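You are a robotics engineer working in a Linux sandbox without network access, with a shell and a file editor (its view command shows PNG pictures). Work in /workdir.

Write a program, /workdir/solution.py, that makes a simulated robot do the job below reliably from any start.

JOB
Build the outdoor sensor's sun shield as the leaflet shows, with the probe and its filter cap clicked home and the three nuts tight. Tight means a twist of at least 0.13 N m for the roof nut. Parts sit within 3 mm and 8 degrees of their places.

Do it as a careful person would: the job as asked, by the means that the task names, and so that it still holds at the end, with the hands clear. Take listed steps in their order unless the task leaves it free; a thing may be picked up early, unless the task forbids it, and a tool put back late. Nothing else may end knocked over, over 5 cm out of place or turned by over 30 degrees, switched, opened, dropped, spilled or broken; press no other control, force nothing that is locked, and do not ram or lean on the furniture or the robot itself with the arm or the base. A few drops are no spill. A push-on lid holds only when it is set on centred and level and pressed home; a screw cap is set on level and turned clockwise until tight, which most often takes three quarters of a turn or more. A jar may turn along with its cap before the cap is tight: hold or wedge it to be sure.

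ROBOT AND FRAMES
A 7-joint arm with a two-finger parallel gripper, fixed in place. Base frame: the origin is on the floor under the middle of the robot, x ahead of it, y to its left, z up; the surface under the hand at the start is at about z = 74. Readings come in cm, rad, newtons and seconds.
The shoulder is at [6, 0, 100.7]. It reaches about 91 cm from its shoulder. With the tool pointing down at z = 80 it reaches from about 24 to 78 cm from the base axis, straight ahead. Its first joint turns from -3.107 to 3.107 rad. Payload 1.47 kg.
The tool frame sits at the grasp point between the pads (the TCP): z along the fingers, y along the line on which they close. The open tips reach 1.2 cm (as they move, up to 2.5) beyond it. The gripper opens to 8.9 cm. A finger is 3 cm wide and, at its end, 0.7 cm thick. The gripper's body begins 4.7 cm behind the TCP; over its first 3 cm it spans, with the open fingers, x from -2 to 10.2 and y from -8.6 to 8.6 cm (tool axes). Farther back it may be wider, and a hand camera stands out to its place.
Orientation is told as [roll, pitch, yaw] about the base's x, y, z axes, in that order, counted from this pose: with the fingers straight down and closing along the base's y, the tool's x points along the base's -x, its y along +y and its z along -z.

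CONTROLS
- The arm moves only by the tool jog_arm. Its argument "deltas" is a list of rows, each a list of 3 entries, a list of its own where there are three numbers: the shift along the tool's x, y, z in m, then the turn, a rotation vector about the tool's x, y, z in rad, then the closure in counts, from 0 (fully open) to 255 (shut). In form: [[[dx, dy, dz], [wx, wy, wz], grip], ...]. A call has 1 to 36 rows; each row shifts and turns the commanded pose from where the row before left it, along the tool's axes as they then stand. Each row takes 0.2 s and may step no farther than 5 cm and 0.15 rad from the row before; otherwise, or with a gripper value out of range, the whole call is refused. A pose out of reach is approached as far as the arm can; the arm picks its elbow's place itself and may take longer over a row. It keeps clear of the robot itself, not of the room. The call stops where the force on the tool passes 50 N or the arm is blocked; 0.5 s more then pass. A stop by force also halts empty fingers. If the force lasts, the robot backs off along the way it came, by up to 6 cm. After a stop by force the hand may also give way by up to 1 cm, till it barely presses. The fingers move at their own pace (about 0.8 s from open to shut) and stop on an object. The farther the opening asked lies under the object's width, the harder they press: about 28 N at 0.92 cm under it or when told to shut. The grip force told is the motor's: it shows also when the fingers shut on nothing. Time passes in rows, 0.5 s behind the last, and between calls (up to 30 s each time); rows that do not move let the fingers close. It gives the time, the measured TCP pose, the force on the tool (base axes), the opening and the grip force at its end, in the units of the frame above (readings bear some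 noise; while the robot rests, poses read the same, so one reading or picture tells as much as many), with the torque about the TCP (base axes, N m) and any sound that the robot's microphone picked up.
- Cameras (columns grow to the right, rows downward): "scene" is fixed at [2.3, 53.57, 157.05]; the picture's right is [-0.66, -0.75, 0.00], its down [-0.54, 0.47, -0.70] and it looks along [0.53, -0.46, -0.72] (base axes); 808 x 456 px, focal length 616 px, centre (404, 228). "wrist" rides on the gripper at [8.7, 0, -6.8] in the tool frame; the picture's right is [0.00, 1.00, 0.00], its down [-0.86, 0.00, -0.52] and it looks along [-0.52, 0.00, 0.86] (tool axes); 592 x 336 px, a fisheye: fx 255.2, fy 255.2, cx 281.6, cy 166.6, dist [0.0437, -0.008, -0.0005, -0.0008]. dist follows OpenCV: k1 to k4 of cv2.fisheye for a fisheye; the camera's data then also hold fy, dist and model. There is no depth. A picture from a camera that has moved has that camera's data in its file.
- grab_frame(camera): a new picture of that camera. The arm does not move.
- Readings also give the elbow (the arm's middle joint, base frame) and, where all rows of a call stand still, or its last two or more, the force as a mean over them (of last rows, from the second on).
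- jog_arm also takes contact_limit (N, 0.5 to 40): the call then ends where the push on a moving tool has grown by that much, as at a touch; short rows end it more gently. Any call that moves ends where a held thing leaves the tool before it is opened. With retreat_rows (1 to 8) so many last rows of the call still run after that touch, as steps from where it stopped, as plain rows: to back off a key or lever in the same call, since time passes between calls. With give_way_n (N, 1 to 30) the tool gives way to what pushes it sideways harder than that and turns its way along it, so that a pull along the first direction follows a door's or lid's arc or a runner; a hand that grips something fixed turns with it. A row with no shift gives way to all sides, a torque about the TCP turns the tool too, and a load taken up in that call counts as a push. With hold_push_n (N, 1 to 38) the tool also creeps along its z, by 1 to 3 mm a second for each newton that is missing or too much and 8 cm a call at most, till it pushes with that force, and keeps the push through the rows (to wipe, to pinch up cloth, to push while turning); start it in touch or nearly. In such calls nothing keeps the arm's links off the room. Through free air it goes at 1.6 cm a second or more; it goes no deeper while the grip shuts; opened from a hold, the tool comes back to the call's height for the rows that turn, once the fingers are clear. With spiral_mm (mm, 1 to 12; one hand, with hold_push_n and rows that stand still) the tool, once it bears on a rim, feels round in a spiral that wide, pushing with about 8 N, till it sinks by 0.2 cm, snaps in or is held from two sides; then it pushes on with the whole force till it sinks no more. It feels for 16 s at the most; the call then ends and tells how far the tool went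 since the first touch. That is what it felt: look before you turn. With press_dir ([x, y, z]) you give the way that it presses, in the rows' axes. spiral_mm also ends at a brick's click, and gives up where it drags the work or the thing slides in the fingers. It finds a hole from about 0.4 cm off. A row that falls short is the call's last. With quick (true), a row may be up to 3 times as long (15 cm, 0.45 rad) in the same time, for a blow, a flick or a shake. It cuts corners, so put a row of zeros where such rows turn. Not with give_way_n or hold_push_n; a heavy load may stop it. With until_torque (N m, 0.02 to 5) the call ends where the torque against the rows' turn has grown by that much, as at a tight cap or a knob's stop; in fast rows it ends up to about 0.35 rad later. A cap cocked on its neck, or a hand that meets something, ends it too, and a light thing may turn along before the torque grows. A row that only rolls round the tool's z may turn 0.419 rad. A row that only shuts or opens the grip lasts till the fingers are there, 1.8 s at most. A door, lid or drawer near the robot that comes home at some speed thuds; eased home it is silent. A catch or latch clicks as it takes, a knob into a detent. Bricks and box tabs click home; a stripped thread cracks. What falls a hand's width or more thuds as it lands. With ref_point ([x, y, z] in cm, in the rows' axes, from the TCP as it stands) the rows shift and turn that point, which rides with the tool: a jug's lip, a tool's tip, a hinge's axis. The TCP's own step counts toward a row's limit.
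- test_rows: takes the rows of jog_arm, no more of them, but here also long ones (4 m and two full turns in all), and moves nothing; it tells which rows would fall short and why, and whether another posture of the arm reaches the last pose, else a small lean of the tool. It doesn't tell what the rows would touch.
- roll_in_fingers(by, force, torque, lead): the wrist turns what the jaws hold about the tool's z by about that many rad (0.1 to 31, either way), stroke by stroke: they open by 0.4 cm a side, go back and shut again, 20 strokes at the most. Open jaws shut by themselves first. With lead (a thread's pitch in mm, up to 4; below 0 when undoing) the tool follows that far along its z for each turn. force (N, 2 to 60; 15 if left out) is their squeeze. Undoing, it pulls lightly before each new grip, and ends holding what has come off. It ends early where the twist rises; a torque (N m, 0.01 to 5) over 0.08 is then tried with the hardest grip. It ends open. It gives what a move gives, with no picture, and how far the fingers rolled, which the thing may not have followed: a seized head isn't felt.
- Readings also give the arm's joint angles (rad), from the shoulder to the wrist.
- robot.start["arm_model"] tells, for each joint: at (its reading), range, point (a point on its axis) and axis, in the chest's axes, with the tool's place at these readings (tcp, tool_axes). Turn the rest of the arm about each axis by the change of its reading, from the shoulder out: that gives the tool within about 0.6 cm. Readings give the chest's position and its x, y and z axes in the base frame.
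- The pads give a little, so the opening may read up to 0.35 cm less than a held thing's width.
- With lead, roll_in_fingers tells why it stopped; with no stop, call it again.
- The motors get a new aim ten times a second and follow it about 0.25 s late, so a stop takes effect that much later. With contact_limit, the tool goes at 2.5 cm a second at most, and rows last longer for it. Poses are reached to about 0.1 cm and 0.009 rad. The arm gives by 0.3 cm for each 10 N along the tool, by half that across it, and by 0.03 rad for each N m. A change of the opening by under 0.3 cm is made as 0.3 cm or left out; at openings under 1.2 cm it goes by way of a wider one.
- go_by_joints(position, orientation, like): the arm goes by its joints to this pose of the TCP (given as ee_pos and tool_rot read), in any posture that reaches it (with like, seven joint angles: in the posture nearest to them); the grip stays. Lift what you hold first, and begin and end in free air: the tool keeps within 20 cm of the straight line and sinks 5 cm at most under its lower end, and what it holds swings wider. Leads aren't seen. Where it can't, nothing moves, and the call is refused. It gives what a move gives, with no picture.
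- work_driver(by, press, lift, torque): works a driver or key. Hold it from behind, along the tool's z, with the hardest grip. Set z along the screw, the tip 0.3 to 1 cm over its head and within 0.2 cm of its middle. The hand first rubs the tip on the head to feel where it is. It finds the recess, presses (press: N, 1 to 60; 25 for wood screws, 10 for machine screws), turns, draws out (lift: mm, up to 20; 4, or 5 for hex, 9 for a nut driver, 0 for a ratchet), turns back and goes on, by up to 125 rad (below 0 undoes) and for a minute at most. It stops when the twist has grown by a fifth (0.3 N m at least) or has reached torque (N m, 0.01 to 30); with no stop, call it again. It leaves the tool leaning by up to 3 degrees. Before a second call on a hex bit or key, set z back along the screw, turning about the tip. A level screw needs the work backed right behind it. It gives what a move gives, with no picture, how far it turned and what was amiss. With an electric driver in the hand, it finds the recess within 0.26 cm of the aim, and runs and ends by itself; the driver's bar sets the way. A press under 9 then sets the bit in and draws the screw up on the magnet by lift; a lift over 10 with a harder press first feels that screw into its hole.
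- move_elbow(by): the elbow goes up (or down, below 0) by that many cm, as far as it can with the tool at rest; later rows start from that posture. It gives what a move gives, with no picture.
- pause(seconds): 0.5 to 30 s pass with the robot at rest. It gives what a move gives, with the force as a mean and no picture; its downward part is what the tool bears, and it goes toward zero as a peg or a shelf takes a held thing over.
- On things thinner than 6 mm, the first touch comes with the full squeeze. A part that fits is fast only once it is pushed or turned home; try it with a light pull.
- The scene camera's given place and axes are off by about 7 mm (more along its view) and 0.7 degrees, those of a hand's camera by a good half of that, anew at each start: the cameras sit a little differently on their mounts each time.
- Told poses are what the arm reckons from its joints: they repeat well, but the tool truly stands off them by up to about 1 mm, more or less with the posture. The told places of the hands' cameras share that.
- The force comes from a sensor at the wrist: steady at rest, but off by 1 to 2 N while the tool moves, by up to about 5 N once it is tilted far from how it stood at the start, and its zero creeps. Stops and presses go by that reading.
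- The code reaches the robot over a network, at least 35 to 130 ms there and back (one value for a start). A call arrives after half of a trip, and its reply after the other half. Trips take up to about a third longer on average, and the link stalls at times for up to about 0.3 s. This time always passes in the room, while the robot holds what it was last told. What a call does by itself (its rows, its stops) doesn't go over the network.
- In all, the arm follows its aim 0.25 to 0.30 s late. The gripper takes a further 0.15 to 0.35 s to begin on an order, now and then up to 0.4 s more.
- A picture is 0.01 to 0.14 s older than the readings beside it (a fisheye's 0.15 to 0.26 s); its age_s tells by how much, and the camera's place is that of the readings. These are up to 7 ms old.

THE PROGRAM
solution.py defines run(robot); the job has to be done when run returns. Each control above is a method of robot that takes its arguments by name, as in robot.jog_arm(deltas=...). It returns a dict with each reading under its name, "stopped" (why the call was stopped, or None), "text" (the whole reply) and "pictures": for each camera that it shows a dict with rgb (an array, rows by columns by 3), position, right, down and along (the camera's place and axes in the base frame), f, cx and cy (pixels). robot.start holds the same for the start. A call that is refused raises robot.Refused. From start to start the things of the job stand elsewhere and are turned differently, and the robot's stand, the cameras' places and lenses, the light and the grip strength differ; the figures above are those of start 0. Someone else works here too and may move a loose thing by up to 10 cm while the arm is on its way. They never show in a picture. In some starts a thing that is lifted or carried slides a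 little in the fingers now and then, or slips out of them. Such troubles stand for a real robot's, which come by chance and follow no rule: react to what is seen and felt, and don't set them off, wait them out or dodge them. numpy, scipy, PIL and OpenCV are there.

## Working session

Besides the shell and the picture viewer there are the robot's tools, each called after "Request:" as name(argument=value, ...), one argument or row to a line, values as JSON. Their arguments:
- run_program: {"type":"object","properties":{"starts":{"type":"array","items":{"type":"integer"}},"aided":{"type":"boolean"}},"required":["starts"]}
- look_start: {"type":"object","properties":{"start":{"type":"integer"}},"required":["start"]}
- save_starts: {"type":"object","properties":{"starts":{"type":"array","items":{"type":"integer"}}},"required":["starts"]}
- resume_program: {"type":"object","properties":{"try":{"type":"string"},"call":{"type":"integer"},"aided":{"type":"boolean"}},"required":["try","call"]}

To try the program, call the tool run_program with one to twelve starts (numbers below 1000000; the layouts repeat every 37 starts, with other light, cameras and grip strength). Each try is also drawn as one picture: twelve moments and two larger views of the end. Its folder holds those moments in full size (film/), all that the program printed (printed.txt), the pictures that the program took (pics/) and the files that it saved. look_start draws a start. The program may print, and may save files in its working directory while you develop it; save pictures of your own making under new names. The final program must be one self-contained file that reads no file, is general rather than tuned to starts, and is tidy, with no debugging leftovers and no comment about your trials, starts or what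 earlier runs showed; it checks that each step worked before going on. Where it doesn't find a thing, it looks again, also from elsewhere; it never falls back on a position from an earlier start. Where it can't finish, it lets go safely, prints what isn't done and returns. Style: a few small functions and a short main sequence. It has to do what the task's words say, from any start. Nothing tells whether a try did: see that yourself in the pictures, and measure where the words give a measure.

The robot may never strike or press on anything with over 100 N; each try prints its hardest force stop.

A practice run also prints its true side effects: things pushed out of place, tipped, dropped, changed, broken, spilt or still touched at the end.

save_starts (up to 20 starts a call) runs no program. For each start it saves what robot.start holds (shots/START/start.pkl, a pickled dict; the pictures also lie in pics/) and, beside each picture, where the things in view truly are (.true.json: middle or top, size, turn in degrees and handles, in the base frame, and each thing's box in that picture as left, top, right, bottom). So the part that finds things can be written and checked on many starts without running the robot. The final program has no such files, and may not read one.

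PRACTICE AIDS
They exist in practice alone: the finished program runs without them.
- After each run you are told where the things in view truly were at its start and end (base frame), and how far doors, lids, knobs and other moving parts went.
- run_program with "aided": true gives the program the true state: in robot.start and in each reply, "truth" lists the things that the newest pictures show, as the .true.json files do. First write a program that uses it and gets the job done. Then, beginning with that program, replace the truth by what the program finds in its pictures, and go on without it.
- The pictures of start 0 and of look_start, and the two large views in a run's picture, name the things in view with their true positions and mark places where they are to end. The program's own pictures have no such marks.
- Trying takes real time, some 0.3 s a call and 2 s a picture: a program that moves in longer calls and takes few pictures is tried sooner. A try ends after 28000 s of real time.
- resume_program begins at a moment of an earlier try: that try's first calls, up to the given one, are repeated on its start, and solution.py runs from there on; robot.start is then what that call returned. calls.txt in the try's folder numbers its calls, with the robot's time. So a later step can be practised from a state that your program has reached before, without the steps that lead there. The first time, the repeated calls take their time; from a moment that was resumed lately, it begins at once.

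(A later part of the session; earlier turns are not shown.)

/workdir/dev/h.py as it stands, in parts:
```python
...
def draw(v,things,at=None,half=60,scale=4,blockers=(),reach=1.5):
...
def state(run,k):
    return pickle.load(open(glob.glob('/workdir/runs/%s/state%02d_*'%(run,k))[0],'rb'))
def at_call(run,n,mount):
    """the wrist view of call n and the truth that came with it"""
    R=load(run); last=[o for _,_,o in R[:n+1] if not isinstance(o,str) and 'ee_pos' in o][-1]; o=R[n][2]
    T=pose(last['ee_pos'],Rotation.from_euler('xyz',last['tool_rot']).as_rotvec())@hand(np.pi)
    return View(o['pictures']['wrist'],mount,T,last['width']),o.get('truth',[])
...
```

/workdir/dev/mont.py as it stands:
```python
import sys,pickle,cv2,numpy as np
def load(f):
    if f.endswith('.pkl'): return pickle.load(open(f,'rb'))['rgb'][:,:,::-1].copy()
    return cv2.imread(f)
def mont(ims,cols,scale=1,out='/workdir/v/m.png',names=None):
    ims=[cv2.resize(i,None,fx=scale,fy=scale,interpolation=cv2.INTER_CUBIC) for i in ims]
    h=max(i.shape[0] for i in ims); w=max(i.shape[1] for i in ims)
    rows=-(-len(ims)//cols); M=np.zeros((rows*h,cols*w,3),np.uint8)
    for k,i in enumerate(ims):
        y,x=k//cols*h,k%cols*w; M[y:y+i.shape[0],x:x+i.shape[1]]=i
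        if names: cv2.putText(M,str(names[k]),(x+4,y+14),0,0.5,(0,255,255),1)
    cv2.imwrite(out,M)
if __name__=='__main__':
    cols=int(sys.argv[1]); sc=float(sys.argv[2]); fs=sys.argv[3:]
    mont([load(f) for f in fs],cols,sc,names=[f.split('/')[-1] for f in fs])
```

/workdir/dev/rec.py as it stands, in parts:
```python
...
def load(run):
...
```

```bash
cd /workdir; cat > dev/t80.py <<'E'
from h import *
ims=[];names=[]
for run,nm in (('029_start55','sensor probe'),('029_start37','sensor probe'),('029_start44','filter cap')):
    R=load(run); tr=[(n,t) for n,(a,b,o) in enumerate(R) if not isinstance(o,str) for t in o.get('truth',[]) if t['name']==nm and a=='grab_frame']
    print(run,tr[-1][0],len(R),{k:v for k,v in tr[-1][1].items()})
    print([ (t['name'],t['centre'],t['yaw']) for t in R[tr[-1][0]][2]['truth'] if 'foot' in t['name']])
    m=state(run,0)[0].arm.mount; c=np.array(tr[-1][1]['centre'])
    ns=[n for n,(a,b,o) in enumerate(R) if a=='grab_frame'][-6:]
    for n in ns:
        v,_=at_call(run,n,m); ims.append(draw(v,[],c,70,2)); names.append('%s %d'%(run[-2:],n))
mont(ims,6,names=names)
E
cd dev; python3 t80.py
```

```text
029_start55 118 119 {'name': 'sensor probe', 'centre': [52.8, -11.2, 77.5], 'size': [1.4, 1.4, 6.2], 'yaw': -85.0, 'tilt': 90, 'foot_top_z': [76.5, 78.5]}
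[('shield foot', [57.0, -10.0, 82.9], -90.0)]
029_start37 115 116 {'name': 'sensor probe', 'centre': [64.5, -7.3, 78.1], 'size': [1.4, 1.4, 6.2], 'yaw': -104.0, 'tilt': 0, 'foot_top_z': [75.0, 81.2]}
[('shield foot', [57.0, 0.0, 82.9], -90.0)]
029_start44 95 171 {'name': 'filter cap', 'centre': [81.4, -21.1, 79.8], 'size': [1.6, 1.6, 2.2], 'yaw': 82.0, 'tilt': 90, 'foot_top_z': [78.9, 80.7]}
[('shield foot', [61.0, -19.5, 82.9], -90.0)]
```

View /workdir/v/m.png

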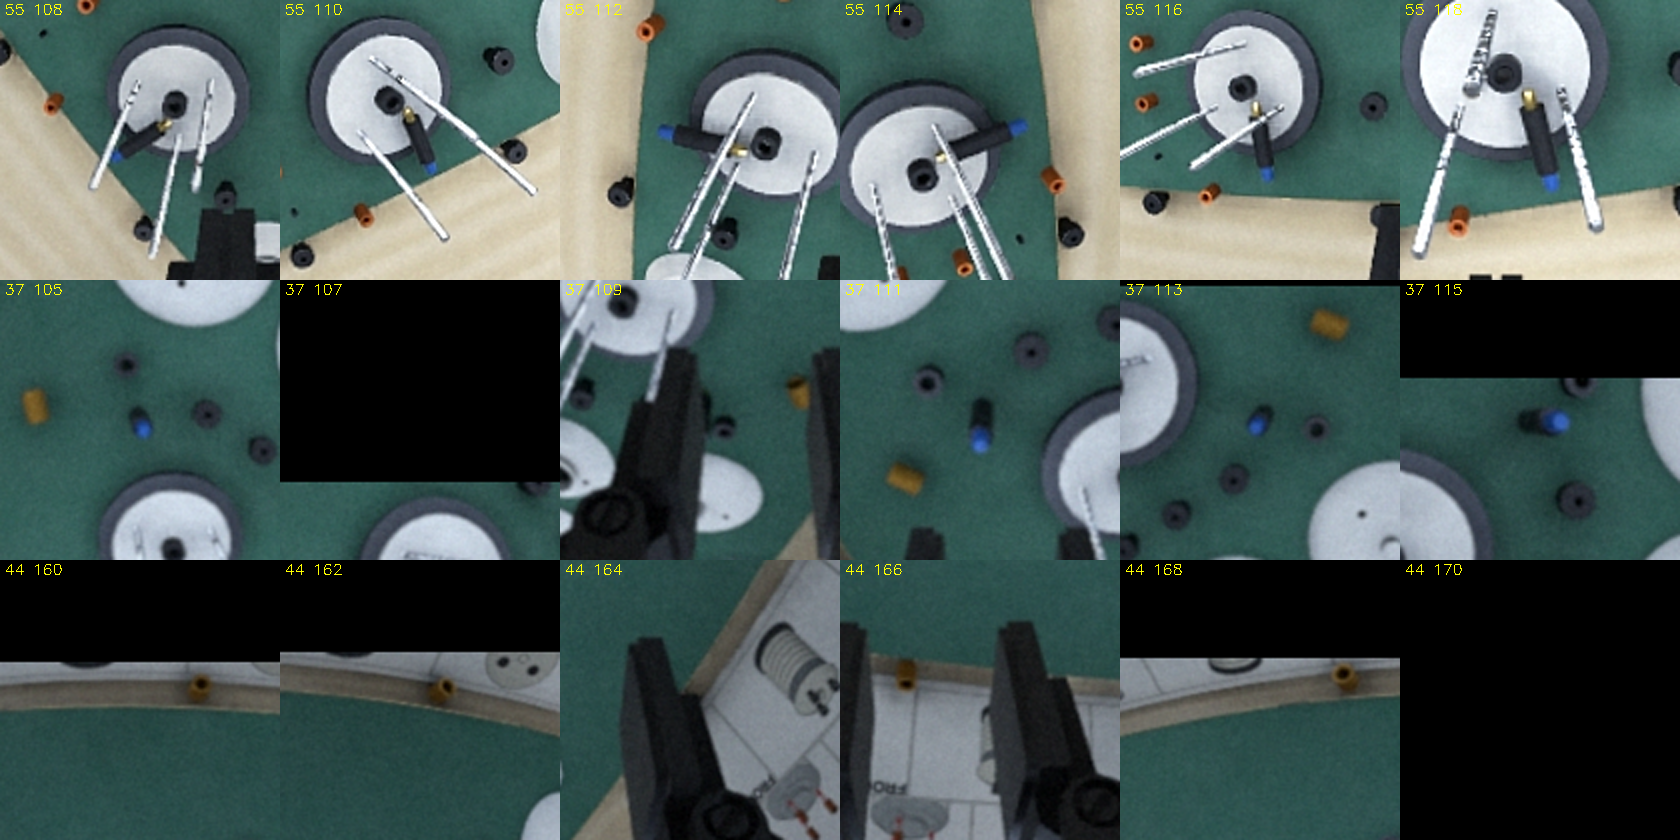

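```bash
cd /workdir; for f in runs/0{09,1?,2?}_*/log.txt; do awk -v f=$f '/^== step/{st=$3" "$4} /held thing left/{print f, st, substr($0,1,110)}' $f; done 2>/dev/null; ls runs | sed 's/_.*//' | uniq -c | tr '\n' ' '; echo; for f in runs/02[0149]_*/log.txt; do echo -n "$(basename $(dirname $f)):$(grep -c '^== step' $f) "; done
```

```text
runs/009_start18/log.txt  #5  t 11.2 [59.05, -13.42, 98.0] off[-3.35, 3.42, -0.09] F [0.0, -0.3, 0.2] Mz 0.04 w 0.0 21.3 stopped in row 
runs/017_start9/log.txt 7 ring #469 jog put_down<build<run t686 234017 [63.22, 18.29, 79.98] F [-0.1, 0.1, 0.1] w 1.2 stopped in row 4: the h
runs/017_start9/log.txt 8 shut #517 go_ travel<put_down<build<run t742 234404 [67.76, -43.74, 83.2] F [0.2, -0.2, 0.5] w 0.0 the held thing l
runs/021_start15/log.txt 0 probe #42 jog follow<travel t95 052858 [55.1, -10.02, 102.47] F [0.7, 0.8, -0.4] w 0.0 stopped in row 4: the held th
runs/021_start29/log.txt 9 sleeve #408 jog follow<travel t675 061433 [65.67, 5.37, 90.82] F [-0.1, 0.1, 0.9] w 0.0 stopped in row 6: the held th
runs/021_start29/log.txt 14 nut #697 go_ travel<put_down<build<run t1252 070003 [57.08, -32.58, 82.8] F [-1.5, -1.4, -0.6] w 0.0 the held thin
runs/024_start12/log.txt 12 roof #545 go_ travel<approach<thread_on<set_on t865 094540 [55.56, -16.56, 103.65] F [1.5, 3.3, 4.6] w 0.0 the held
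runs/024_start21/log.txt 13 nut #577 jog follow<travel t974 094902 [47.65, -20.31, 88.22] F [-0.2, 0.0, -0.2] w 0.0 stopped in row 3: the held
runs/024_start24/log.txt 2 ring #158 jog follow<travel t289 090106 [53.85, 9.08, 96.72] F [-0.1, -0.1, -0.6] w 2.27 stopped in row 8: the held
runs/024_start24/log.txt 14 nut #613 jog follow<travel t1210 103309 [60.78, -20.57, 94.92] F [-0.1, 0.9, 0.6] w 0.0 stopped in row 7: the held
runs/024_start25/log.txt 1 cap #90 go_ travel<put_down<build<run t163 085236 [71.12, -12.33, 83.03] F [0.2, 0.0, -0.2] w 0.0 the held thing l
runs/024_start25/log.txt 15 nut #766 jog follow<travel t1598 111412 [54.9, -30.61, 103.68] F [1.2, -0.2, 0.9] w 0.0 stopped in row 11: the hel
runs/024_start30/log.txt 9 sleeve #463 jog follow<pick t762 093846 [65.7, 5.43, 79.68] F [0.0, 0.5, -0.4] w 0.0 stopped in row 4: the held thing
runs/024_start32/log.txt 8 shut #341 jog follow<travel t554 092147 [54.09, -35.52, 89.06] F [0.9, -0.8, -0.4] w 3.66 stopped in row 4: the hel
runs/024_start6/log.txt 10 sleeve #430 jog follow<travel t703 093217 [55.47, 4.83, 89.1] F [-0.2, -0.7, 0.1] w 0.0 stopped in row 4: the held th
runs/025_start2/log.txt  #215 go_ travel<put_down<tow_virtual<run t466 123420 [61.25, -9.06, 99.67] F [0.6, 1.3, -0.9] w 0.0 the held t
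runs/025_start4/log.txt  #229 jog follow<pick t505 123545 [65.66, -12.95, 79.57] F [0.8, 0.0, -1.1] w 0.0 stopped in row 4: the held th
runs/029_start39/log.txt 12 roof #684 go_ travel<approach<thread_on<set_on t1194 143455 [67.54, -29.83, 85.79] F [-0.6, 0.4, -0.3] w 0.0 the he
runs/029_start46/log.txt 15 nut #821 go_ travel<approach<thread_on<screw_on t1439 150212 [55.86, -13.53, 102.9] F [0.1, 1.1, -1.4] w 0.0 the h
runs/029_start55/log.txt 0 probe #45 jog follow<approach<thread_on t113 133317 [55.03, -10.01, 88.39] F [-0.6, 0.4, -0.4] w 0.0 stopped in row 
runs/029_start68/log.txt 14 nut #555 jog follow<travel<approach t1099 145040 [60.79, -20.37, 96.17] F [0.6, -0.2, -0.4] w 0.0 stopped in row 8
      1 004       1 005       1 006       3 007       3 008       3 009       8 010       6 011       4 012       1 013       1 014       1 015       1 016      12 017       1 018       1 019      12 020      12 021       1 022       1 023      12 024      12 025      12 029 
020_start0:13 020_start13:1 020_start15:13 020_start16:2 020_start17:12 020_start18:13 020_start27:2 020_start28:13 020_start29:2 020_start33:1 020_start7:13 020_start8:12 021_start13:16 021_start14:16 021_start15:15 021_start16:15 021_start17:14 021_start20:16 021_start22:15 021_start26:16 021_start27:16 021_start29:15 021_start33:14 021_start35:16 024_start11:16 024_start12:13 024_start19:16 024_start21:16 024_start23:16 024_start24:16 024_start25:16 024_start30:16 024_start32:16 024_start34:16 024_start5:16 024_start6:12 029_start37:1 029_start38:16 029_start39:16 029_start40:16 029_start44:2 029_start45:16 029_start46:16 029_start47:14 029_start55:1 029_start65:16 029_start68:16 029_start73:2 
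```

```bash
cd /workdir; for f in runs/02[49]_*/log.txt; do echo "$(basename $(dirname $f)) $(grep -m1 -oE ' t[0-9]+ [0-9]{6}' $f) ... $(grep -oE ' t[0-9]+ [0-9]{6}' $f | tail -1)"; done; sed -n '/== step 15/,$p' runs/029_start65/log.txt | cut -c1-330 | grep -v 'disc ' | head -90
```

```text
024_start11  t4 084029 ...  t2011 112836
024_start12  t4 084027 ...  t1119 100029
024_start19  t4 084027 ...  t1502 115000
024_start21  t6 084116 ...  t1680 113408
024_start23  t5 084030 ...  t1467 111808
024_start24  t5 084159 ...  t1872 112937
024_start25  t5 084158 ...  t1933 115044
024_start30  t4 084152 ...  t1774 114253
024_start32  t3 084108 ...  t1512 112909
024_start34  t5 084159 ...  t1568 113148
024_start5  t4 084112 ...  t1564 113133
024_start6  t4 084111 ...  t1364 100700
029_start37  t3 132618 ...  t337 134615
029_start38  t5 132626 ...  t1723 152049
029_start39  t5 132751 ...  t1840 152027
029_start40  t5 132705 ...  t1450 155040
029_start44  t4 132745 ...  t431 135323
029_start45  t5 132708 ...  t1648 151109
029_start46  t6 132752 ...  t1535 152921
029_start47  t2 132743 ...  t1435 145041
029_start55  t6 132625 ...  t329 134657
029_start65  t4 132706 ...  t1639 161022
029_start68  t4 132619 ...  t2283 162935
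029_start73  t4 132704 ...  t204 134108
== step 15 nut cpu 145
#626 jog follow<travel<view_of t1306 153420 [59.68, -3.36, 103.19] F [0.2, 0.4, 0.0] w 2.56  
#627 go_ travel<view_of<find<hover t1307 153422 [47.92, 4.29, 88.91] F [0.3, 0.4, -0.2] w 2.56  
#628 jog follow<travel<view_of t1309 153425 [47.87, 4.26, 85.94] F [0.0, 0.4, 0.1] w 2.56  
#629 pic view_of<find<hover<pick
#630 jog follow<travel<view_of t1310 153429 [47.92, 4.25, 88.91] F [-0.2, 0.4, -0.2] w 2.56  
#631 go_ travel<view_of<find<hover t1314 153435 [50.54, 6.03, 85.86] F [0.1, 0.6, -0.1] w 2.56  
#632 pic view_of<find<hover<pick
   > refit nut [49.59  4.39 74.99] 0.66 0.86
   > grasp 6.82 2 False 160.91
#633 jog follow<grip t1316 153441 [50.53, 6.03, 85.88] F [0.2, 0.6, -0.1] w 3.55  
#634 jog follow<travel<hover t1318 153446 [50.54, 6.04, 91.94] F [-0.3, 0.4, -0.3] w 3.55  
#635 go_ travel<hover<pick<build t1324 153456 [49.05, 4.57, 83.15] F [0.1, 0.5, -0.2] w 3.55  
#636 jog follow<travel<hover t1326 153459 [49.06, 4.6, 80.13] F [0.2, 0.4, -0.1] w 3.55  
#637 pic hover<pick<build<run
   > refit nut [49.75  4.38 74.99] 0.53 0.72
   > grasp 6.41 2 False 160.35
#638 jog follow<pick<build t1328 153504 [49.23, 4.55, 77.56] F [0.2, 0.3, -0.1] w 3.55  
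#639 jog follow<creep<pick t1329 153506 [49.23, 4.59, 77.17] F [0.0, 0.6, 0.1] w 3.55  
#640 jog follow<creep<pick t1330 153508 [49.29, 4.59, 76.84] F [-0.1, 0.3, 0.3] w 3.55  
#641 jog follow<creep<pick t1331 153509 [49.2, 4.54, 76.68] F [0.2, 0.6, 0.3] w 3.55  
#642 jog follow<creep<pick t1332 153511 [49.19, 4.55, 76.68] F [0.0, 0.6, 0.2] w 3.55  
#643 jog follow<creep<pick t1332 153513 [49.28, 4.59, 76.56] F [0.0, 0.5, 0.3] w 3.55  
#644 jog follow<grip t1334 153515 [49.29, 4.59, 76.57] F [-0.2, 0.6, 0.3] w 2.08  
#645 jog follow<pick t1335 153519 [49.26, 4.62, 78.11] F [0.3, 0.5, -0.4] w 2.08  
#646 jog follow<pick t1336 153522 [49.23, 4.59, 80.62] F [0.1, 0.3, -0.2] w 2.08  
#647 pic pick<build<run<<module>
   > held False 0.37 [ 0.02 -0.05 -0.  ] 0.0 0.38 [ 0.03 -0.04 -0.01] 0.0
#648 jog follow<travel<put_down t1341 153539 [49.22, 4.58, 83.55] F [0.3, 0.4, -0.2] w 2.08  
#649 go_ travel<put_down<build<run t1344 153548 [60.33, 18.47, 82.57] F [0.0, 0.3, -0.2] w 2.08  
#650 jog follow<travel<put_down t1346 153553 [60.34, 18.45, 79.64] F [-0.2, 0.7, -0.1] w 2.08  
   > put [59.91 18.13 75.99] [0.87 0.5  0.  ] 30.0 0.12
#651 jog follow<put_down<build t1348 153556 [60.36, 18.48, 78.02] F [0.0, 0.5, -0.1] w 2.08  
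#652 jog follow<put_down t1349 153600 [60.38, 18.46, 77.56] F [0.1, 0.5, -0.1] w 2.08  
#653 jog follow<grip t1350 153603 [60.38, 18.46, 77.56] F [0.1, 0.5, 0.0] w 3.26  
#654 jog follow<put_down t1352 153605 [60.29, 18.47, 80.53] F [-0.1, 0.7, -0.1] w 3.26  
#655 jog follow<travel<view_of t1353 153607 [60.28, 18.43, 83.57] F [-0.1, 0.5, -0.5] w 3.26  
#656 go_ travel<view_of<find<hover t1354 153609 [58.15, 17.62, 86.91] F [0.0, 0.6, 0.1] w 3.26  
#657 pic view_of<find<hover<pick
#658 go_ travel<view_of<find<hover t1357 153617 [60.29, 19.92, 86.9] F [-0.1, 0.7, -0.1] w 3.26  
#659 pic view_of<find<hover<pick
   > refit nut [60.1  18.38 75.99] 0.35 0.9
   > grasp 3.29 1 False 30.56
#660 jog follow<grip t1359 153622 [60.31, 19.92, 86.93] F [0.0, 0.7, 0.0] w 3.55  
#661 go_ travel<hover<pick<build t1363 153631 [61.5, 19.2, 81.56] F [0.6, 0.7, -0.2] w 3.55  
#662 pic hover<pick<build<run
   > refit nut [59.95 18.22 75.99] 0.39 0.96
   > grasp 2.79 1 False 29.61
#663 jog follow<pick<build t1365 153637 [61.36, 18.98, 78.98] F [0.5, 0.7, -0.5] w 3.55  
#664 jog follow<creep<pick t1366 153639 [61.34, 18.99, 78.57] F [0.6, 0.9, -0.2] w 3.55  
#665 jog follow<creep<pick t1367 153641 [61.35, 19.09, 78.29] F [0.7, 0.8, -0.1] w 3.55  
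#666 jog follow<creep<pick t1368 153643 [61.37, 19.0, 78.11] F [0.6, 0.8, -0.4] w 3.55  
#667 jog follow<grip t1369 153646 [61.37, 19.0, 78.11] F [0.6, 0.8, -0.4] w 2.08  
#668 jog follow<pick t1370 153651 [61.35, 18.99, 79.55] F [0.8, 0.7, -0.9] w 2.08  
#669 jog follow<pick t1372 153654 [61.31, 18.97, 82.04] F [0.7, 0.5, -0.5] w 2.08  
#670 pic pick<build<run<<module>
   > held False 0.51 [ 0.02 -0.07 -0.  ] 0.0 0.5 [ 0.02 -0.05 -0.01] 0.0
#671 jog follow<travel<put_down t1377 153714 [61.36, 18.96, 85.04] F [0.5, 1.1, -0.6] w 2.08  
#672 go_ travel<put_down<build<run t1382 153729 [59.98, 20.23, 85.7] F [0.2, -0.9, -0.8] w 2.08  
#673 jog follow<travel<put_down t1385 153737 [60.01, 20.22, 79.71] F [0.1, -1.3, -0.3] w 2.08  
   > put [59.91 18.13 76.09] [-0. -0.  1.] 270.0 60.09
#674 jog follow<put_down<build t1386 153741 [59.97, 20.21, 78.11] F [0.2, -0.8, -0.3] w 2.08  
#675 jog follow<put_down t1388 153745 [59.98, 20.21, 77.61] F [0.2, -0.8, -0.3] w 2.08  
#676 jog follow<grip t1389 153748 [59.99, 20.21, 77.61] F [0.1, -0.8, -0.2] w 3.26  
#677 jog follow<put_down t1390 153750 [59.96, 20.26, 80.65] F [0.3, -1.0, -0.7] w 3.26  
#678 jog follow<travel<view_of t1392 153754 [59.97, 20.22, 83.65] F [0.1, -0.9, -0.6] w 3.26  
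#679 go_ travel<view_of<find<hover t1395 153802 [58.13, 17.6, 90.07] F [0.4, 0.6, 0.0] w 3.26  
#680 jog follow<travel<view_of t1397 153806 [58.11, 17.6, 87.04] F [-0.1, 0.5, 0.1] w 3.26  
#681 pic view_of<find<hover<pick
#682 go_ travel<view_of<find<hover t1400 153815 [60.35, 19.93, 87.07] F [-0.3, 0.6, 0.3] w 3.26  
#683 pic view_of<find<hover<pick
   > refit nut [60.09 18.16 76.11] 0.51 0.87
   > grasp 0.28 0 False 15.0
#684 jog follow<grip t1403 153823 [60.34, 19.93, 87.06] F [-0.3, 0.5, 0.3] w 3.58  
#685 go_ travel<hover<pick<build t1407 153829 [60.07, 18.18, 82.42] F [-0.1, 0.5, 0.2] w 3.58  
#686 pic hover<pick<build<run
   > refit nut [60.07 18.14 76.11] 0.51 0.87
   > grasp -0.22 0 False 15.0
#687 jog follow<pick<build t1410 153838 [60.02, 18.17, 79.88] F [-0.3, 0.2, 0.0] w 3.58  
#688 jog follow<creep<pick t1411 153840 [60.1, 18.07, 79.43] F [-0.2, 0.4, 0.0] w 3.58  
#689 jog follow<creep<pick t1412 153842 [60.03, 18.22, 79.2] F [0.1, 0.6, 0.2] w 3.58  
#690 jog follow<creep<pick t1413 153844 [60.08, 18.1, 78.99] F [0.0, 0.5, 0.0] w 3.58  
#691 jog follow<creep<pick t1413 153846 [60.07, 18.12, 78.87] F [-0.2, 0.3, 0.3] w 3.58  
#692 jog follow<grip t1415 153850 [60.07, 18.12, 78.86] F [-0.2, 0.3, 0.3] w 2.08  
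#693 jog follow<pick t1416 153854 [60.07, 18.1, 80.35] F [-0.3, 0.3, -0.2] w 2.08  
#694 jog follow<pick t1417 153858 [60.03, 18.2, 82.9] F [-0.4, 0.3, -0.3] w 2.08  
#695 pic pick<build<run<<module>
   > held False 0.41 [-0.02 -0.03 -0.  ] 0.01 0.41 [-0.01 -0.03  0.01] 0.01
#696 jog follow<travel<approach t1420 153907 [60.05, 18.19, 92.94] F [-0.2, 0.4, -0.3] w 2.08  
#697 go_ travel<approach<thread_on<screw_on t1422 153913 [59.71, -9.02, 105.83] F [-0.3, 0.4, 0.0] w 2.08  
```

```bash
cd /workdir; sed -n '/== step 15/,$p' runs/029_start65/log.txt | cut -c1-420 | grep -v 'disc ' | sed -n '91,135p'; grep -h 'X verify' runs/029_start{40,65}/log.txt | cut -c1-330; grep -h 'roll' runs/029_start{40,65}/log.txt | cut -c1-60,100-420 | head -20
```

```text
#698 jog follow<travel<approach t1426 153926 [59.71, -9.03, 95.79] F [-0.2, 0.4, -0.1] w 2.08  
   > place 0.83 59.22
#699 pic sight<approach<thread_on<screw_on
   > held False 0.57 [ 0.  -0.1 -0. ] 0.01 0.54 [-0.02 -0.07 -0.06] 0.0
   > foot 0.48 [61.41 -6.37 74.96] [ 0.04 -0.09  0.02] [-0.01  0.03  0.19]
#700 jog follow<approach<thread_on t1428 153932 [59.64, -9.06, 95.51] F [-0.2, 0.3, 0.2] w 2.08  
#701 jog follow<creep<thread_on t1429 153934 [59.72, -9.01, 95.46] F [-0.1, 0.6, 0.2] w 2.08  
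#702 jog follow<creep<thread_on t1430 153937 [59.65, -9.1, 95.16] F [-0.2, 0.3, 0.1] w 2.08  
#703 jog follow<creep<thread_on t1431 153940 [59.72, -9.06, 94.91] F [-0.1, 0.5, -0.1] w 2.08  
#704 jog follow<creep<thread_on t1431 153949 [59.69, -9.05, 94.86] F [-0.1, 0.4, -0.3] w 2.08  
#705 jog follow<enters t1433 154009 [59.72, -9.03, 94.52] F [2.7, -0.3, -0.7] w 2.08 stopped in row 5: the force on the tool changed by as much as was aske 
#706 jog follow<has_caught<enters t1434 154030 [59.74, -9.05, 94.51] F [1.7, -1.1, -0.1] w 2.08  
#707 jog follow t1436 154049 [59.73, -9.05, 94.51] F [0.6, -0.2, 0.0] w 2.08 stopped in row 5: the force on the tool changed by as much as was aske 
#708 jog follow t1437 154107 [59.73, -9.05, 94.51] F [0.1, 0.0, -0.1] w 2.08 stopped in row 5: the force on the tool changed by as much as was aske 
   > feel True [ 0.06 -0.01 -0.1 ]
#709 jog follow<grip t1438 154116 [59.67, -8.96, 94.51] F [-0.1, 0.5, -0.2] w 2.59  
#710 jog follow<screw_on<fit_part t1440 154118 [59.74, -9.07, 94.63] F [0.0, 0.6, -0.1] w 2.59  
#711 rol screw_on<fit_part<build<run<<module> t1491 154838 [59.62, -9.06, 94.38] F [0.1, 0.5, 0.0] w 3.2  {'fingers rolled': '13.998', 'strokes': '6'}
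#712 rol screw_on<fit_part<build<run<<module> t1542 155722 [59.6, -9.07, 94.22] F [-0.2, -0.1, -0.1] w 3.17  {'fingers rolled': '13.998', 'strokes': '6'}
#713 rol screw_on<fit_part<build<run<<module> t1587 160556 [59.61, -8.99, 94.14] F [-0.4, 0.6, -0.1] w 3.17 the twist at the wrist rose to the torque asked for {'fingers rolled': '8.779', 'strokes': '5'}
#714 jog follow<is_seated t1590 160607 [59.61, -8.99, 100.19] F [-0.2, 0.4, -0.5] w 2.56  
#715 pic is_seated<fit_part<build<run
   > foot 0.28 [61.32 -6.3  74.95] [-0.09  0.07 -0.01] [-0.03 -0.   -0.  ]
   > placed nut 0.77 [-0.01  0.01 -0.06]
   T [('d foot', [61.3, -6.3, 82.9], 0), ('of nut', [59.7, -3.5, 91.3], 0), ('of nut', [59.6, -9.1, 91.3], 0)]
#716 jog follow<withdraw t1595 160628 [59.57, -8.97, 100.78] F [0.3, 0.4, -0.2] w 2.56  
   X built
#717 jog follow<grip t1597 160633 [59.58, -8.97, 100.78] F [0.3, 0.4, -0.3] w 2.88  
#718 go_ travel<verify<run<<module> t1598 160640 [64.53, -6.31, 97.04] F [-0.4, 0.7, -0.6] w 2.88  
#719 pic verify<run<<module><_run_code
   T [('d foot', [61.3, -6.3, 82.9], -91.0, 0)]
#720 jog follow<verify<run t1600 160648 [64.53, -6.32, 94.95] F [-0.3, 0.9, 0.2] w 2.88  
#721 jog follow<creep<verify t1601 160652 [64.52, -6.34, 94.64] F [-0.3, 0.8, 0.0] w 2.88  
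#722 jog follow<creep<verify t1602 160655 [64.51, -6.23, 94.21] F [0.2, 1.0, 0.2] w 2.88  
#723 jog follow<creep<verify t1603 160657 [64.52, -6.33, 94.15] F [0.0, 0.9, 0.2] w 2.88  
#724 jog follow<grip t1604 160711 [64.52, -6.32, 94.13] F [0.2, 1.6, 0.4] w 2.08  
#725 jog follow<verify<run t1605 160724 [64.52, -6.32, 94.13] F [0.1, 1.1, 0.3] w 2.08  
#726 jog follow<verify<run t1606 160738 [64.52, -6.32, 94.13] F [0.0, 0.9, 0.0] w 2.08  
   X verify 2.08 [(0.005, 0.1), (0.017, 0.22)]
#727 jog follow<grip t1607 160748 [64.52, -6.32, 94.13] F [-0.2, 0.6, -0.1] w 2.88  
#728 jog follow<verify t1608 160750 [64.45, -6.42, 98.09] F [0.1, 0.5, 0.1] w 2.88  
#729 pic verify<run<<module><_run_code
   T [('d foot', [61.3, -6.3, 82.9], -91.0, 0)]
#730 jog follow<grip t1609 160754 [64.46, -6.41, 98.05] F [0.1, 0.6, -0.1] w 2.88  
#731 go_ travel<verify<run<<module> t1612 160759 [59.69, -3.53, 97.05] F [-0.2, 1.0, -0.3] w 2.88  
   X verify 2.07 [(0.005, 0.11), (0.017, 0.15)]
   X verify 2.07 [(0.003, 0.14), (0.015, 0.13), (0.029, 0.13), (0.042, 0.16)]
   X verify 2.07 [(0.006, 0.22)]
   X verify 2.08 [(0.005, 0.1), (0.017, 0.22)]
   X verify 2.08 [(0.002, 0.2)]
   X verify 2.05 [(0.011, 0.19)]
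#518 rol screw_on<fit_part<build<run<<module> t883 143506 [6 w 3.13  {'fingers rolled': '13.998', 'strokes': '6'}
#519 rol screw_on<fit_part<build<run<<module> t942 144403 [6w 3.13  {'fingers rolled': '13.998', 'strokes': '6'}
#520 rol screw_on<fit_part<build<run<<module> t979 145027 [6w 3.08 the twist at the wrist rose to the torque asked for {'fingers rolled': '8.029', 'strokes': '5'}
#562 rol screw_on<fit_part<build<run<<module> t1102 150335 [] w 3.13  {'fingers rolled': '13.998', 'strokes': '6'}
#563 rol screw_on<fit_part<build<run<<module> t1152 151136 [ w 3.13  {'fingers rolled': '13.998', 'strokes': '6'}
#564 rol screw_on<fit_part<build<run<<module> t1198 152034 [] w 3.08 the twist at the wrist rose to the torque asked for {'fingers rolled': '8.587', 'strokes': '5'}
#605 rol screw_on<fit_part<build<run<<module> t1304 153125 [] w 3.13  {'fingers rolled': '13.998', 'strokes': '6'}
#606 rol screw_on<fit_part<build<run<<module> t1354 153853 [] w 3.13  {'fingers rolled': '13.998', 'strokes': '6'}
#607 rol screw_on<fit_part<build<run<<module> t1400 154559 [ w 3.08 the twist at the wrist rose to the torque asked for {'fingers rolled': '8.622', 'strokes': '5'}
#579 rol screw_on<fit_part<build<run<<module> t982 144636 [6w 3.14  {'fingers rolled': '13.998', 'strokes': '6'}
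#580 rol screw_on<fit_part<build<run<<module> t1042 145627 [] w 3.14  {'fingers rolled': '13.998', 'strokes': '6'}
#581 rol screw_on<fit_part<build<run<<module> t1080 150255 [w 3.07 the twist at the wrist rose to the torque asked for {'fingers rolled': '8.186', 'strokes': '5'}
#620 rol screw_on<fit_part<build<run<<module> t1202 151733 [ w 3.14  {'fingers rolled': '13.998', 'strokes': '6'}
#621 rol screw_on<fit_part<build<run<<module> t1253 152613 [] w 3.14  {'fingers rolled': '13.998', 'strokes': '6'}
#622 rol screw_on<fit_part<build<run<<module> t1300 153407 [] w 3.07 the twist at the wrist rose to the torque asked for {'fingers rolled': '8.744', 'strokes': '6'}
#711 rol screw_on<fit_part<build<run<<module> t1491 154838 [w 3.2  {'fingers rolled': '13.998', 'strokes': '6'}
#712 rol screw_on<fit_part<build<run<<module> t1542 155722 [] w 3.17  {'fingers rolled': '13.998', 'strokes': '6'}
#713 rol screw_on<fit_part<build<run<<module> t1587 160556 [] w 3.17 the twist at the wrist rose to the torque asked for {'fingers rolled': '8.779', 'strokes': '5'}
```

```bash
cd /workdir; cat dev/t74.py; cat dev/dry.py; tail -32 runs/029_start73/log.txt | cut -c1-200
```

```text
from h import *
import rp
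job=rp.at('029_start73',87); arm,b,p=job.arm,job.bench,job.pilot
arm.pose=arm.aim; print(arm.pose[:3,3],arm.joints,heading_of(arm.pose)/DEG,np.arcsin(arm.pose[2,0])/DEG,job.origin)
print('room',b.gaps(arm.aim,arm.opening,arm.held))
j=arm.joints
for h in (0,3,6,10,15,21,27):
    j2=arm.solve(p.lifted(arm.aim,h),j); print(h,j2,b.gaps(p.lifted(arm.aim,h),arm.opening,arm.held)); j=j if j2 is None else j2
for tool,part in job.places_for(arm.held,arm.opening+1.2):
    jj=arm.solve(tool); print(tool[:3,3],heading_of(tool)/DEG,np.arcsin(tool[2,0])/DEG,jj,[h for h,_ in p.places_over(raised(tool,2),jj,1.5)],[h for h,_ in p.places_over(arm.aim,arm.joints,1.5)])
"""dry run of the control flow on a kinematic stand-in (no pictures)"""
from h import *
import sol
from t8 import world
class Fake:
    class Refused(Exception): pass
    def __init__(s,arm): s.arm=arm; s.T=arm.pose.copy(); s.j=arm.joints.copy(); s.w=8.89; s.n=0; s.width=None
    def out(s,**k):
        s.n+=1; s.sw=getattr(s,'sw',0)+(sys._getframe(4).f_code.co_name=='swing'); j=s.arm.solve(s.T,s.j)
        if j is None: print('   UNREACHABLE',s.T[:3,3],[f.name for f in __import__('traceback').extract_stack()[-6:-2]])
        else: s.j=j
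        return {'joint angles':s.j,'width':s.w,'ft_force':[0,0,0],'moment':[0,0,0],'ee_pos':s.T[:3,3].copy(),'tool_rot':Rotation.from_matrix((s.T@hand(np.pi).T)[:3,:3]).as_euler('xyz'),'stopped':None,**k}
    def jog_arm(s,deltas,**k):
        for d,w,g in deltas:
            assert norm(d)<=.0501 and norm(w)<=.15; s.T=s.T@pose(np.array(d)*100,w)
            s.w=8.89*(1-g/255)
            if sys._getframe(3).f_code.co_name=='swing': j=s.arm.solve(s.T,s.j); s.j=s.j if j is None else j
            if g==255: s.w=s.width or 0
        return s.out(heard='snap' if sys._getframe(4).f_code.co_name=='press' and sys._getframe(5).f_code.co_name=='push_in' else None)
    def go_by_joints(s,position,orientation,like):
        if os.environ.get('R'): raise s.Refused
        s.T=pose(position,Rotation.from_euler('xyz',orientation).as_rotvec())@hand(np.pi); s.j=np.array(like); return s.out()
    def roll_in_fingers(s,**k): return {**s.out(),'stopped':'rose to the torque asked for'}
for i in map(int,sys.argv[1:]):
    arm,b=world(i); job=Job.__new__(Job); job.arm,job.bench,job.pilot,job.rounds=arm,b,Pilot(arm,b),0; F=arm.robot=Fake(arm); t0=time.process_time(); log=[]
    arm.look=lambda:None
    job.refit=lambda *a:True; job.see_held=lambda v:None; job.see_foot=lambda *a:True; job.has_caught=lambda:True
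    def fm(v,c): c.either_way=False
    sol.find_mouth=fm; sol.note=(lambda *w: print('  ',*[np.round(x,2) if isinstance(x,(float,np.ndarray)) else x for x in w])) if os.environ.get('V') else lambda *w: log.append(w[0]+str(np.round(w[3:],0)) if w[0]=='put' else 'D%d'%w[1] if w[0]=='detour' else '') 
    def find(kind):
        p=job.next_of(kind,arm.pose[:3,3],100)
        job.pilot.view_of(p.middle,22 if kind in DISCS else 19,bearing(p.middle)); return p,[None]
    job.find=find; hv=job.hover
    def hover(k):
        p,g=hv(k); F.width=g.width; return p,g
    job.hover=hover
    def seated(): arm.rise(6); job.look_at_foot(); return True
    job.is_seated=seated; job.take_stock=lambda:(job.survey(),job.look_at_foot())
    F.log=lambda *a:print('  ',*a); F.truth=[{'name':'shield roof','centre':[60,0,76],'yaw':0,'tilt':0}]; rng=np.random.default_rng(i)
    exec(open('/workdir/dev/faults.py').read())
    if os.environ.get('P'):
        b.take_stock=lambda *a:None
        try:
            for name in os.environ['P'].split(','): globals()[name](job,F,rng)
        except Done: continue
    for st in leaflet()[:int(os.environ.get('U',99))]:
        if not job.next_of(st[0],arm.pose[:3,3]): log.append('(no %s)'%st[0]); b.built.append(Thing(st[0],job.foot.pose@st[1])); continue
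        if os.environ.get('S') and st[0] in ('cap','roof','sleeve','nut') and st[0]!=b.built[-1].kind:
            keep=list(b.loose); globals()[os.environ['S'] if st[0] in('sleeve','nut') else 'beside'](job,F,rng,st[0]); b.loose=keep
        try: job.build(*st)
        except GiveUp as e: log.append('GIVEUP %s'%e); break
    job.withdraw()
    if os.environ.get('S'): verify(job,F,rng,'nut')
    print(i,F.n,F.sw,'%.0fs'%(time.process_time()-t0),*[l for l in log if l],flush=True)
   > mouth 0.33 0.63
   > grasp 6.47 2 False 268.24
#81 jog follow<pick<build t197 134038 [77.68, -15.47, 78.91] F [-0.3, 0.2, 0.2] w 3.17  
#82 jog follow<creep<pick t198 134041 [77.59, -15.48, 78.44] F [-0.3, 0.2, 0.1] w 3.17  
#83 jog follow<creep<pick t199 134045 [77.64, -15.5, 78.18] F [-0.3, 0.5, 0.3] w 3.17  
#84 jog follow<creep<pick t200 134048 [77.64, -15.51, 77.86] F [-0.2, 0.1, 0.3] w 3.17  
#85 jog follow<grip t201 134054 [77.61, -15.53, 77.85] F [0.0, 0.1, 0.2] w 1.58  
#86 jog follow<pick t203 134102 [77.61, -15.54, 79.38] F [-0.3, 0.2, -0.1] w 1.58  
#87 jog follow<pick t204 134108 [77.47, -15.6, 81.82] F [-0.2, 0.1, 0.0] w 1.58  
#88 pic pick<build<run<<module>
   > held False 0.21 [ 0.01  0.01 -0.  ] 0.0 0.2 [ 0.01  0.   -0.  ] 0.0
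   > mouth 0.5 0.87
   > detour True
   > detour False
   > detour True
   > detour False
   > detour True
   > detour False
   > detour True
   > detour False
   > detour True
   > detour False
   > detour True
   > detour False
Traceback (most recent call last):
  File "solution.py", line 70, in run
    job.build(*step)
    ~~~~~~~~~^^^^^^^
  File "sol.py", line 1495, in build
  File "sol.py", line 1315, in put_down
sol.GiveUp: there is no place to put the cap down
```

```bash
cd /workdir; cat dev/t61.py; cat dev/t70.py; cat dev/t68.py; cat dev/t42.py; cat dev/main.py
```

```text
from h import *
import rp
job=rp.at('024_start11',647)
b,pilot=job.bench,job.pilot; foot=b.built[0]; b.failed=[]
print([t.kind for t in b.built], [t.kind for t in b.loose])
full=list(b.built); 
for kind,built in (('nut',full),('sleeve',full[:10])):
  b.built=built; b.loose=[]
  for ang in (-20,90):
    for tilt,rel in ((0,0),(np.pi,0),(np.pi/2,0),(np.pi/2,25),(np.pi/2,45),(np.pi/2,65),(np.pi/2,90),(np.pi/2,135),(np.pi/2,180)):
        if kind=='sleeve' and (tilt==np.pi or rel>90): continue
        a=(ang+17)*DEG; d=6
        while True:
            p=resting(kind,(*(foot.middle+d*toward(a))[:2],BOARD),tilt,a+rel*DEG); s=p.skin()
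            if apart(s[s[:,2]<BOARD+1.2],foot.middle).min()>5.8: break
            d+=.05
        t0=time.time(); g=next(pilot.reachable(grasps(b,p)),None)
        if g is None: print(kind,ang,'%.0f'%(tilt/DEG),rel,'d %.2f'%d,None); continue
        x,_,z=carry(inv(g.tool),s).T
        print(kind,ang,'%.0f'%(tilt/DEG),rel,'d %.2f'%d,'way',pilot.way_to(g.tool,3.5) is not None,len(list(pilot.places_over(raised(g.tool,4),job.arm.solve(g.tool),2.5))),'cost %.1f det %d turn %.0f lean %.0f w %.1f/%.1f cov %.2f mid x %.2f z %.2f'%(g.cost,g.detours,wrap(heading_of(g.tool)-a)/DEG,np.arcsin(g.tool[2,0])/DEG,g.width,g.opening,np.mean((x>-1.5)&(z<tip_reach(g.width))),carry(inv(g.tool),p.middle)[0],tip_reach(g.width)-carry(inv(g.tool),p.middle)[2]),'gap %.2f'%b.gaps(g.tool,g.opening)[2],'%.1fs'%(time.time()-t0))
"""holds for parts lying on the deck"""
from h import *
from t8 import world
rng=np.random.default_rng(int(sys.argv[1])); np.set_printoptions(precision=1)
for i in range(14):
    arm,b=world(int(rng.integers(37))); pilot=Pilot(arm,b); kind=('sleeve','nut')[i%2]; n=(9,13)[i%2]+int(rng.integers(3)); foot=b.built[0]
    b.built[1:]=[Thing(k,foot.pose@s) for k,s,_ in leaflet()[:n]]; b.loose=[t for t in b.loose if t.kind in('nut','sleeve')]; d=Deck(b.built)
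    while True:
        p=d.frame[:3,3]+rng.uniform(-5,5,3)*(1,1,0); part=resting(kind,(*p[:2],float(d.surface(p))),np.pi/2,rng.uniform(0,6.3))
        L=[t for t in b.built if t.kind in('foot','shut louvre','roof')]+d.built
        if d.beyond(p)<0 and min(pc.gap(carry(inv(t.pose),part.skin())).min() for t in L for pc in t.pieces)>0: break
    b.loose.append(part); t0=time.process_time(); g=next(pilot.reachable(grasps(b,part)),None)
    print(kind,n,'r %.1f'%apart(p,foot.middle),'rel %.0f'%(wrap(bearing(part.axis)-bearing(p-foot.middle),np.pi)/DEG),g and ('cost %.1f det %d w %.1f lean %.0f'%(g.cost,g.detours,g.width,np.arcsin(g.tool[2,0])/DEG),pilot.way_to(g.tool,3.5) is not None),flush=True)
"""deck search on recorded views: ghosts (true built) and positives (fitted parts left out of built)"""
from h import *
import sol
np.set_printoptions(precision=1)
for run in sys.argv[1:]:
    R=load(run); step=-1; calls={}
    for l in open('runs/%s/log.txt'%run):
        if l.startswith('== step'): step=int(l.split()[2])
        w=l.split()
        if len(w)>2 and w[1]=='pic' and step>=9 and w[2].startswith('view_of'): calls.setdefault(step,[]).append((int(w[0][1:]),w[2]))
    for step,cs in calls.items():
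        job=state(run,step)[0]; m=job.arm.mount; V=[]
        for n,who in cs:
            p=[o for _,_,o in R[max(0,n-8):n+1] if not isinstance(o,str) and 'ee_pos' in o][-1]
            v=View(R[n][2]['pictures']['wrist'],m,pose(p['ee_pos'],Rotation.from_euler('xyz',p['tool_rot']).as_rotvec())@hand(np.pi),p['width']); v.who=who; V.append(v)
        groups=[[v for v in V if 'survey' in v.who][:5],[v for v in V if v.who.startswith('view_of<find')][:2]]
        out=[]
        for g in groups:
            if not g: continue
            d=Deck(job.bench.built)
            if not d.catches: continue
            G=find_small(g,d.frame[:3,3],5,d,[]); truth=d.built; d.built=[]
            P=find_small(g,d.frame[:3,3],5,d,[]) if len(g)==5 else []
            out.append('%dv ghosts %s pos %d/%d %s'%(len(g),[(t.kind,carry(inv(d.frame),t.middle)) for t in G],len(P),len(truth),[(min([norm(t.middle-u.middle) for u in truth],default=9).round(1),bool(t.lying)) for t in P]))
        print(run,step,*out,flush=True)
import sys; sys.path.insert(0,'dev')
from rec import load
import numpy as np
for run in sys.argv[1:]:
    R=load(run); last=None; print(run)
    for n,(a,k,o) in enumerate(R):
        if isinstance(o,str): continue
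        for t in o.get('truth',[]):
            if t['name']=='shield foot':
                cur=np.r_[t['centre'],t['yaw'],t['tilt']]
                if last is None or np.abs(cur-last).max()>0.09: print('  ',n,cur)
                last=cur
"""development wrapper: records, logs, saves and restores the job's state"""
import sys,os,pickle,traceback,time,glob,json
sys.path.insert(0,'/workdir/dev')
import sol
from sol import *
from rec import Rec
np.set_printoptions(suppress=True,linewidth=200,precision=2)
def run(robot):
    cfg=json.load(open('/workdir/dev/cfg.json')); robot=Rec(robot); first=0; robot.end=time.time()+60*cfg.get('minutes',120)
    sol.note=lambda *w: robot.log('   >',*[round(float(x),2) if isinstance(x,(float,np.floating)) else x for x in w])
    sol.print=lambda *w: (print(*w),robot.log('   !!',*w))
    t0=time.process_time()
    if cfg.get('quick_nuts'):
        roll=robot.roll_in_fingers
        robot.roll_in_fingers=lambda **k: {**roll(**{**k,'by':2.5}),'stopped':'torque asked for'}
    try:
        if robot.start['time']>1:
            job,first,robot.n,_=pickle.load(open(glob.glob('/workdir/runs/%s/state%02d_*'%tuple(cfg['state']))[0],'rb')); job.arm.robot=robot
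            job.arm.__dict__.setdefault('clicks',0); job.__dict__.setdefault('rounds',1); job.bench.__dict__.setdefault('failed',[]); job.arm.read(robot.start)
            for t,st in zip(job.bench.built[1:],leaflet()): t.pose[2,3]=job.foot.pose[2,3]+st[1][2,3]
        else:
            job=Job(robot); job.get_to_know(); robot.log('   > mount',job.arm.mount*[1,1,1,100,100,100],[t.kind for t in job.bench.loose])
        me=min(IDS.items(),key=lambda i:norm(np.subtract(i[0],robot.start['ee_pos'])))[1] if 'IDS' in globals() else -1
        plan=cfg.get('plan',{}).get(me,[]); robot.log('   > me',me,plan); rng=np.random.default_rng(me+cfg.get('seed',0))
        if 'quick' in plan:
            roll=robot.roll_in_fingers; robot.roll_in_fingers=lambda **k: {**roll(**{**k,'by':2.5}),'stopped':'torque asked for'}
        for name in plan:
            if name!='quick' and '@' not in name: globals()[name](job,robot,rng)
        for k,step in list(enumerate(leaflet()))[first:cfg.get('until',99)]:
            job.arm.rise(0); job.arm.robot=None
            pickle.dump((job,k,robot.n,job.arm.reply['ee_pos']),open('state%02d_c%d_t%.1f.pkl'%(k,robot.n-1,job.arm.reply['time']),'wb')); job.arm.robot=robot
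            robot.log('== step',k,step[0],'cpu %.0f'%(time.process_time()-t0))
            if k in cfg.get('skip',[]): continue
            for name in plan:
                if name.endswith('@%d'%k): globals()[name.split('@')[0]](job,robot,rng,step[0])
            job.build(*step)
            if robot.truth: robot.log('   T',[(t['name'][-6:],t['centre'],t['tilt']) for t in robot.truth if apart(t['centre'],job.foot.middle)<5 and (step[0].split()[-1] in t['name'] or 'foot' in t['name'])][-4:])
        job.withdraw(); robot.log('   X built')
        if 'verify@' in plan: verify(job,robot,rng,'nut'); job.withdraw()
        print('done',job.arm.reply['time'])
    except Exception:
        tb=traceback.format_exc(); robot.log(tb); print(tb.splitlines()[-1])
```

```bash
cd /workdir; sed -n '/== step 15/,$p' runs/029_start46/log.txt | cut -c1-200 | grep -vE 'disc |travel<view_of|creep' | head -70; cd dev; cd ..; python3 dev/t42.py 029_start46
```

```text
== step 15 nut cpu 236
#763 pic view_of<find<hover<pick
#765 pic view_of<find<hover<pick
   > refit nut [ 57.34 -33.5   75.98] 0.29 0.96
   > grasp 3.63 1 False 146.28
#766 jog follow<grip t1336 145534 [57.51, -35.08, 86.94] F [0.0, 0.5, -0.8] w 3.6  
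#767 jog follow<travel<hover t1337 145538 [57.58, -35.11, 89.9] F [0.0, 0.7, -1.0] w 3.6  
#768 go_ travel<hover<pick t1339 145541 [66.37, -48.78, 99.01] F [0.0, -1.2, 1.1] w 3.6  
#769 go_ travel<hover<pick t1341 145545 [55.99, -32.53, 91.54] F [0.2, -0.1, -0.3] w 3.6  
#770 jog follow<travel<hover t1346 145556 [55.95, -32.55, 81.54] F [-0.2, -0.5, 0.0] w 3.6  
#771 pic hover<pick<let_slip<deck
   > refit nut [ 57.23 -33.31  75.98] 0.28 0.87
   > grasp 3.13 1 False 144.86
#772 jog follow<pick<let_slip t1348 145603 [55.89, -32.33, 78.99] F [-0.3, -0.3, -0.2] w 3.6  
#778 jog follow<grip t1353 145616 [55.82, -32.4, 78.07] F [0.0, -0.4, 0.2] w 2.12  
#779 jog follow<pick t1354 145620 [55.81, -32.39, 79.59] F [0.3, -0.1, 0.0] w 2.12  
#780 jog follow<pick t1356 145623 [55.81, -32.34, 82.03] F [0.5, -0.2, 0.1] w 2.12  
#781 pic pick<let_slip<deck<run
   > held True 0.24 [-0.16 -0.03 -0.  ] 0.0 0.54 [-0.4  -0.03  0.  ] 0.0
#782 jog follow<travel<let_slip t1358 145630 [55.85, -32.32, 97.02] F [0.0, -0.5, -0.2] w 2.12  
#783 go_by_joints REFUSED it found no way there; nothing moved {'position': [69.13699964476193, -30.008831526943997, 114.47655564488744], 'orientation': [0.5426640150739386, -1.1203266876102693, -1.19
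#784 jog follow<travel t1362 145639 [69.15, -29.96, 114.5] F [0.8, -2.0, 0.6] w 2.12  
#785 go_by_joints REFUSED it found no way there; nothing moved {'position': [54.75619975479164, -8.693150062759322, 111.38598117495454], 'orientation': [-0.00500000000000006, -0.5229999999999999, -0.6
#786 jog follow<travel t1367 145655 [54.75, -8.69, 111.33] F [-0.3, -0.6, -0.2] w 2.12  
#787 jog follow<travel<let_slip t1374 145710 [54.74, -8.67, 96.42] F [0.0, -0.3, 0.1] w 2.12  
   X slip nut [54.74 -8.67 96.42] from axis 0.6
#788 jog follow<grip t1375 145717 [54.73, -8.67, 96.43] F [0.1, -0.5, 0.3] w 3.31  {'heard': 'thud'}
#789 jog follow<let_slip t1376 145718 [54.72, -8.58, 99.45] F [0.2, -0.1, -0.2] w 3.31  
#793 pic view_of<survey<take_stock<let_slip
#795 pic view_of<survey<take_stock<let_slip
#797 pic view_of<survey<take_stock<let_slip
#799 pic view_of<survey<take_stock<let_slip
#801 pic view_of<survey<take_stock<let_slip
#803 pic view_of<look_at_foot<take_stock<let_slip
   > stock [56.66 -9.66 76.37] 7.87
   T [('of nut', [55.4, -7.2, 91.7], 129.0, 0), ('of nut', [60.3, -10.0, 91.7], 174.0, 0)]
   X sees [(array([ 60.06, -10.16,  91.27]), False)]
#805 pic view_of<find<hover<pick
#807 pic view_of<find<hover<pick
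   > refit nut [60.24 -9.94 91.27] 0.17 0.64
   > grasp 1.17 0 False -60.0
#808 go_ travel<hover<pick<build t1424 145918 [60.63, -10.59, 97.59] F [0.0, 0.5, -0.5] w 3.31  
#809 pic hover<pick<build<run
   > refit nut [60.2  -9.64 91.27] 0.72 1.0
   > grasp 0.85 0 False -60.0
#810 jog follow<pick<build t1427 145925 [60.57, -10.32, 95.04] F [0.1, 0.7, -0.4] w 3.31  
#816 jog follow<grip t1433 145946 [60.56, -10.4, 94.11] F [0.1, 0.7, -0.8] w 2.09  
#817 jog follow<pick t1434 150011 [60.66, -10.37, 95.58] F [0.1, 0.0, -14.2] w 2.15  
#818 jog follow<pick t1435 150032 [60.59, -10.34, 98.07] F [0.0, 0.5, -14.7] w 2.15  
#819 pic pick<build<run<<module>
   > held False 0.41 [-0.04  0.03  0.  ] 0.0 0.36 [-0.    0.    0.07] 0.0
#820 jog follow<travel<approach t1437 150121 [60.72, -10.39, 101.19] F [-0.3, 0.3, -15.1] w 2.15  
#821 go_ travel<approach<thread_on<screw_on t1439 150212 [55.86, -13.53, 102.9] F [0.1, 1.1, -1.4] w 0.0 the held thing left the tool; the commanded pose is now the measured o 
   !! nut: it slipped out of the fingers; looking again
#823 pic view_of<survey<take_stock<build
#825 pic view_of<survey<take_stock<build
#827 pic view_of<survey<take_stock<build
#829 pic view_of<survey<take_stock<build
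#831 pic view_of<survey<take_stock<build
#833 pic view_of<look_at_foot<take_stock<build
   > stock [ 55.68 -13.28  76.35] 67.87
#836 pic view_of<find<hover<pick
#838 pic view_of<find<hover<pick
   > refit nut [ 57.49 -15.94  91.25] 0.82 1.0
   > grasp 0.65 0 False -60.0
#839 jog follow<grip t1482 150359 [58.51, -14.71, 102.19] F [-0.3, 0.7, -0.5] w 3.6  
#840 go_ travel<hover<pick<build t1484 150403 [57.52, -16.01, 97.62] F [0.0, 0.5, -0.1] w 3.6  
#841 pic hover<pick<build<run
   > refit nut [ 57.17 -15.76  91.26] 0.61 1.0
   > grasp 0.15 0 False -60.0
029_start46
   0 [ 57.  -10.   82.9 -90.    0. ]
   817 [ 58.2 -10.4  84.  -92.    7. ]
   818 [  58.3   -9.9   86.4 -105.     8. ]
   820 [  58.7   -9.8   89.5 -112.    10. ]
   821 [  55.6  -13.3   82.9 -150.     0. ]
   849 [  56.2  -14.4   83.7 -149.     8. ]
   850 [  56.4  -14.7   86.4 -149.    10. ]
   852 [  56.4  -14.8   89.4 -148.    10. ]
   853 [  56.6  -15.2   90.1 -127.    10. ]
   854 [  56.7  -15.2   84.1 -126.    11. ]
   856 [  56.7  -15.4   94.1 -124.    12. ]
   857 [  58.  -27.   83. -176.    1.]
   858 [  58.1  -27.2   83.  -178.     1. ]
   859 [  58.2  -27.6   82.9 -174.     0. ]
   860 [  58.2  -28.    82.9 -170.     0. ]
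   862 [  58.2  -28.1   82.9 -169.     0. ]
   863 [ 59.4 -29.1  83.4 177.    6. ]
```

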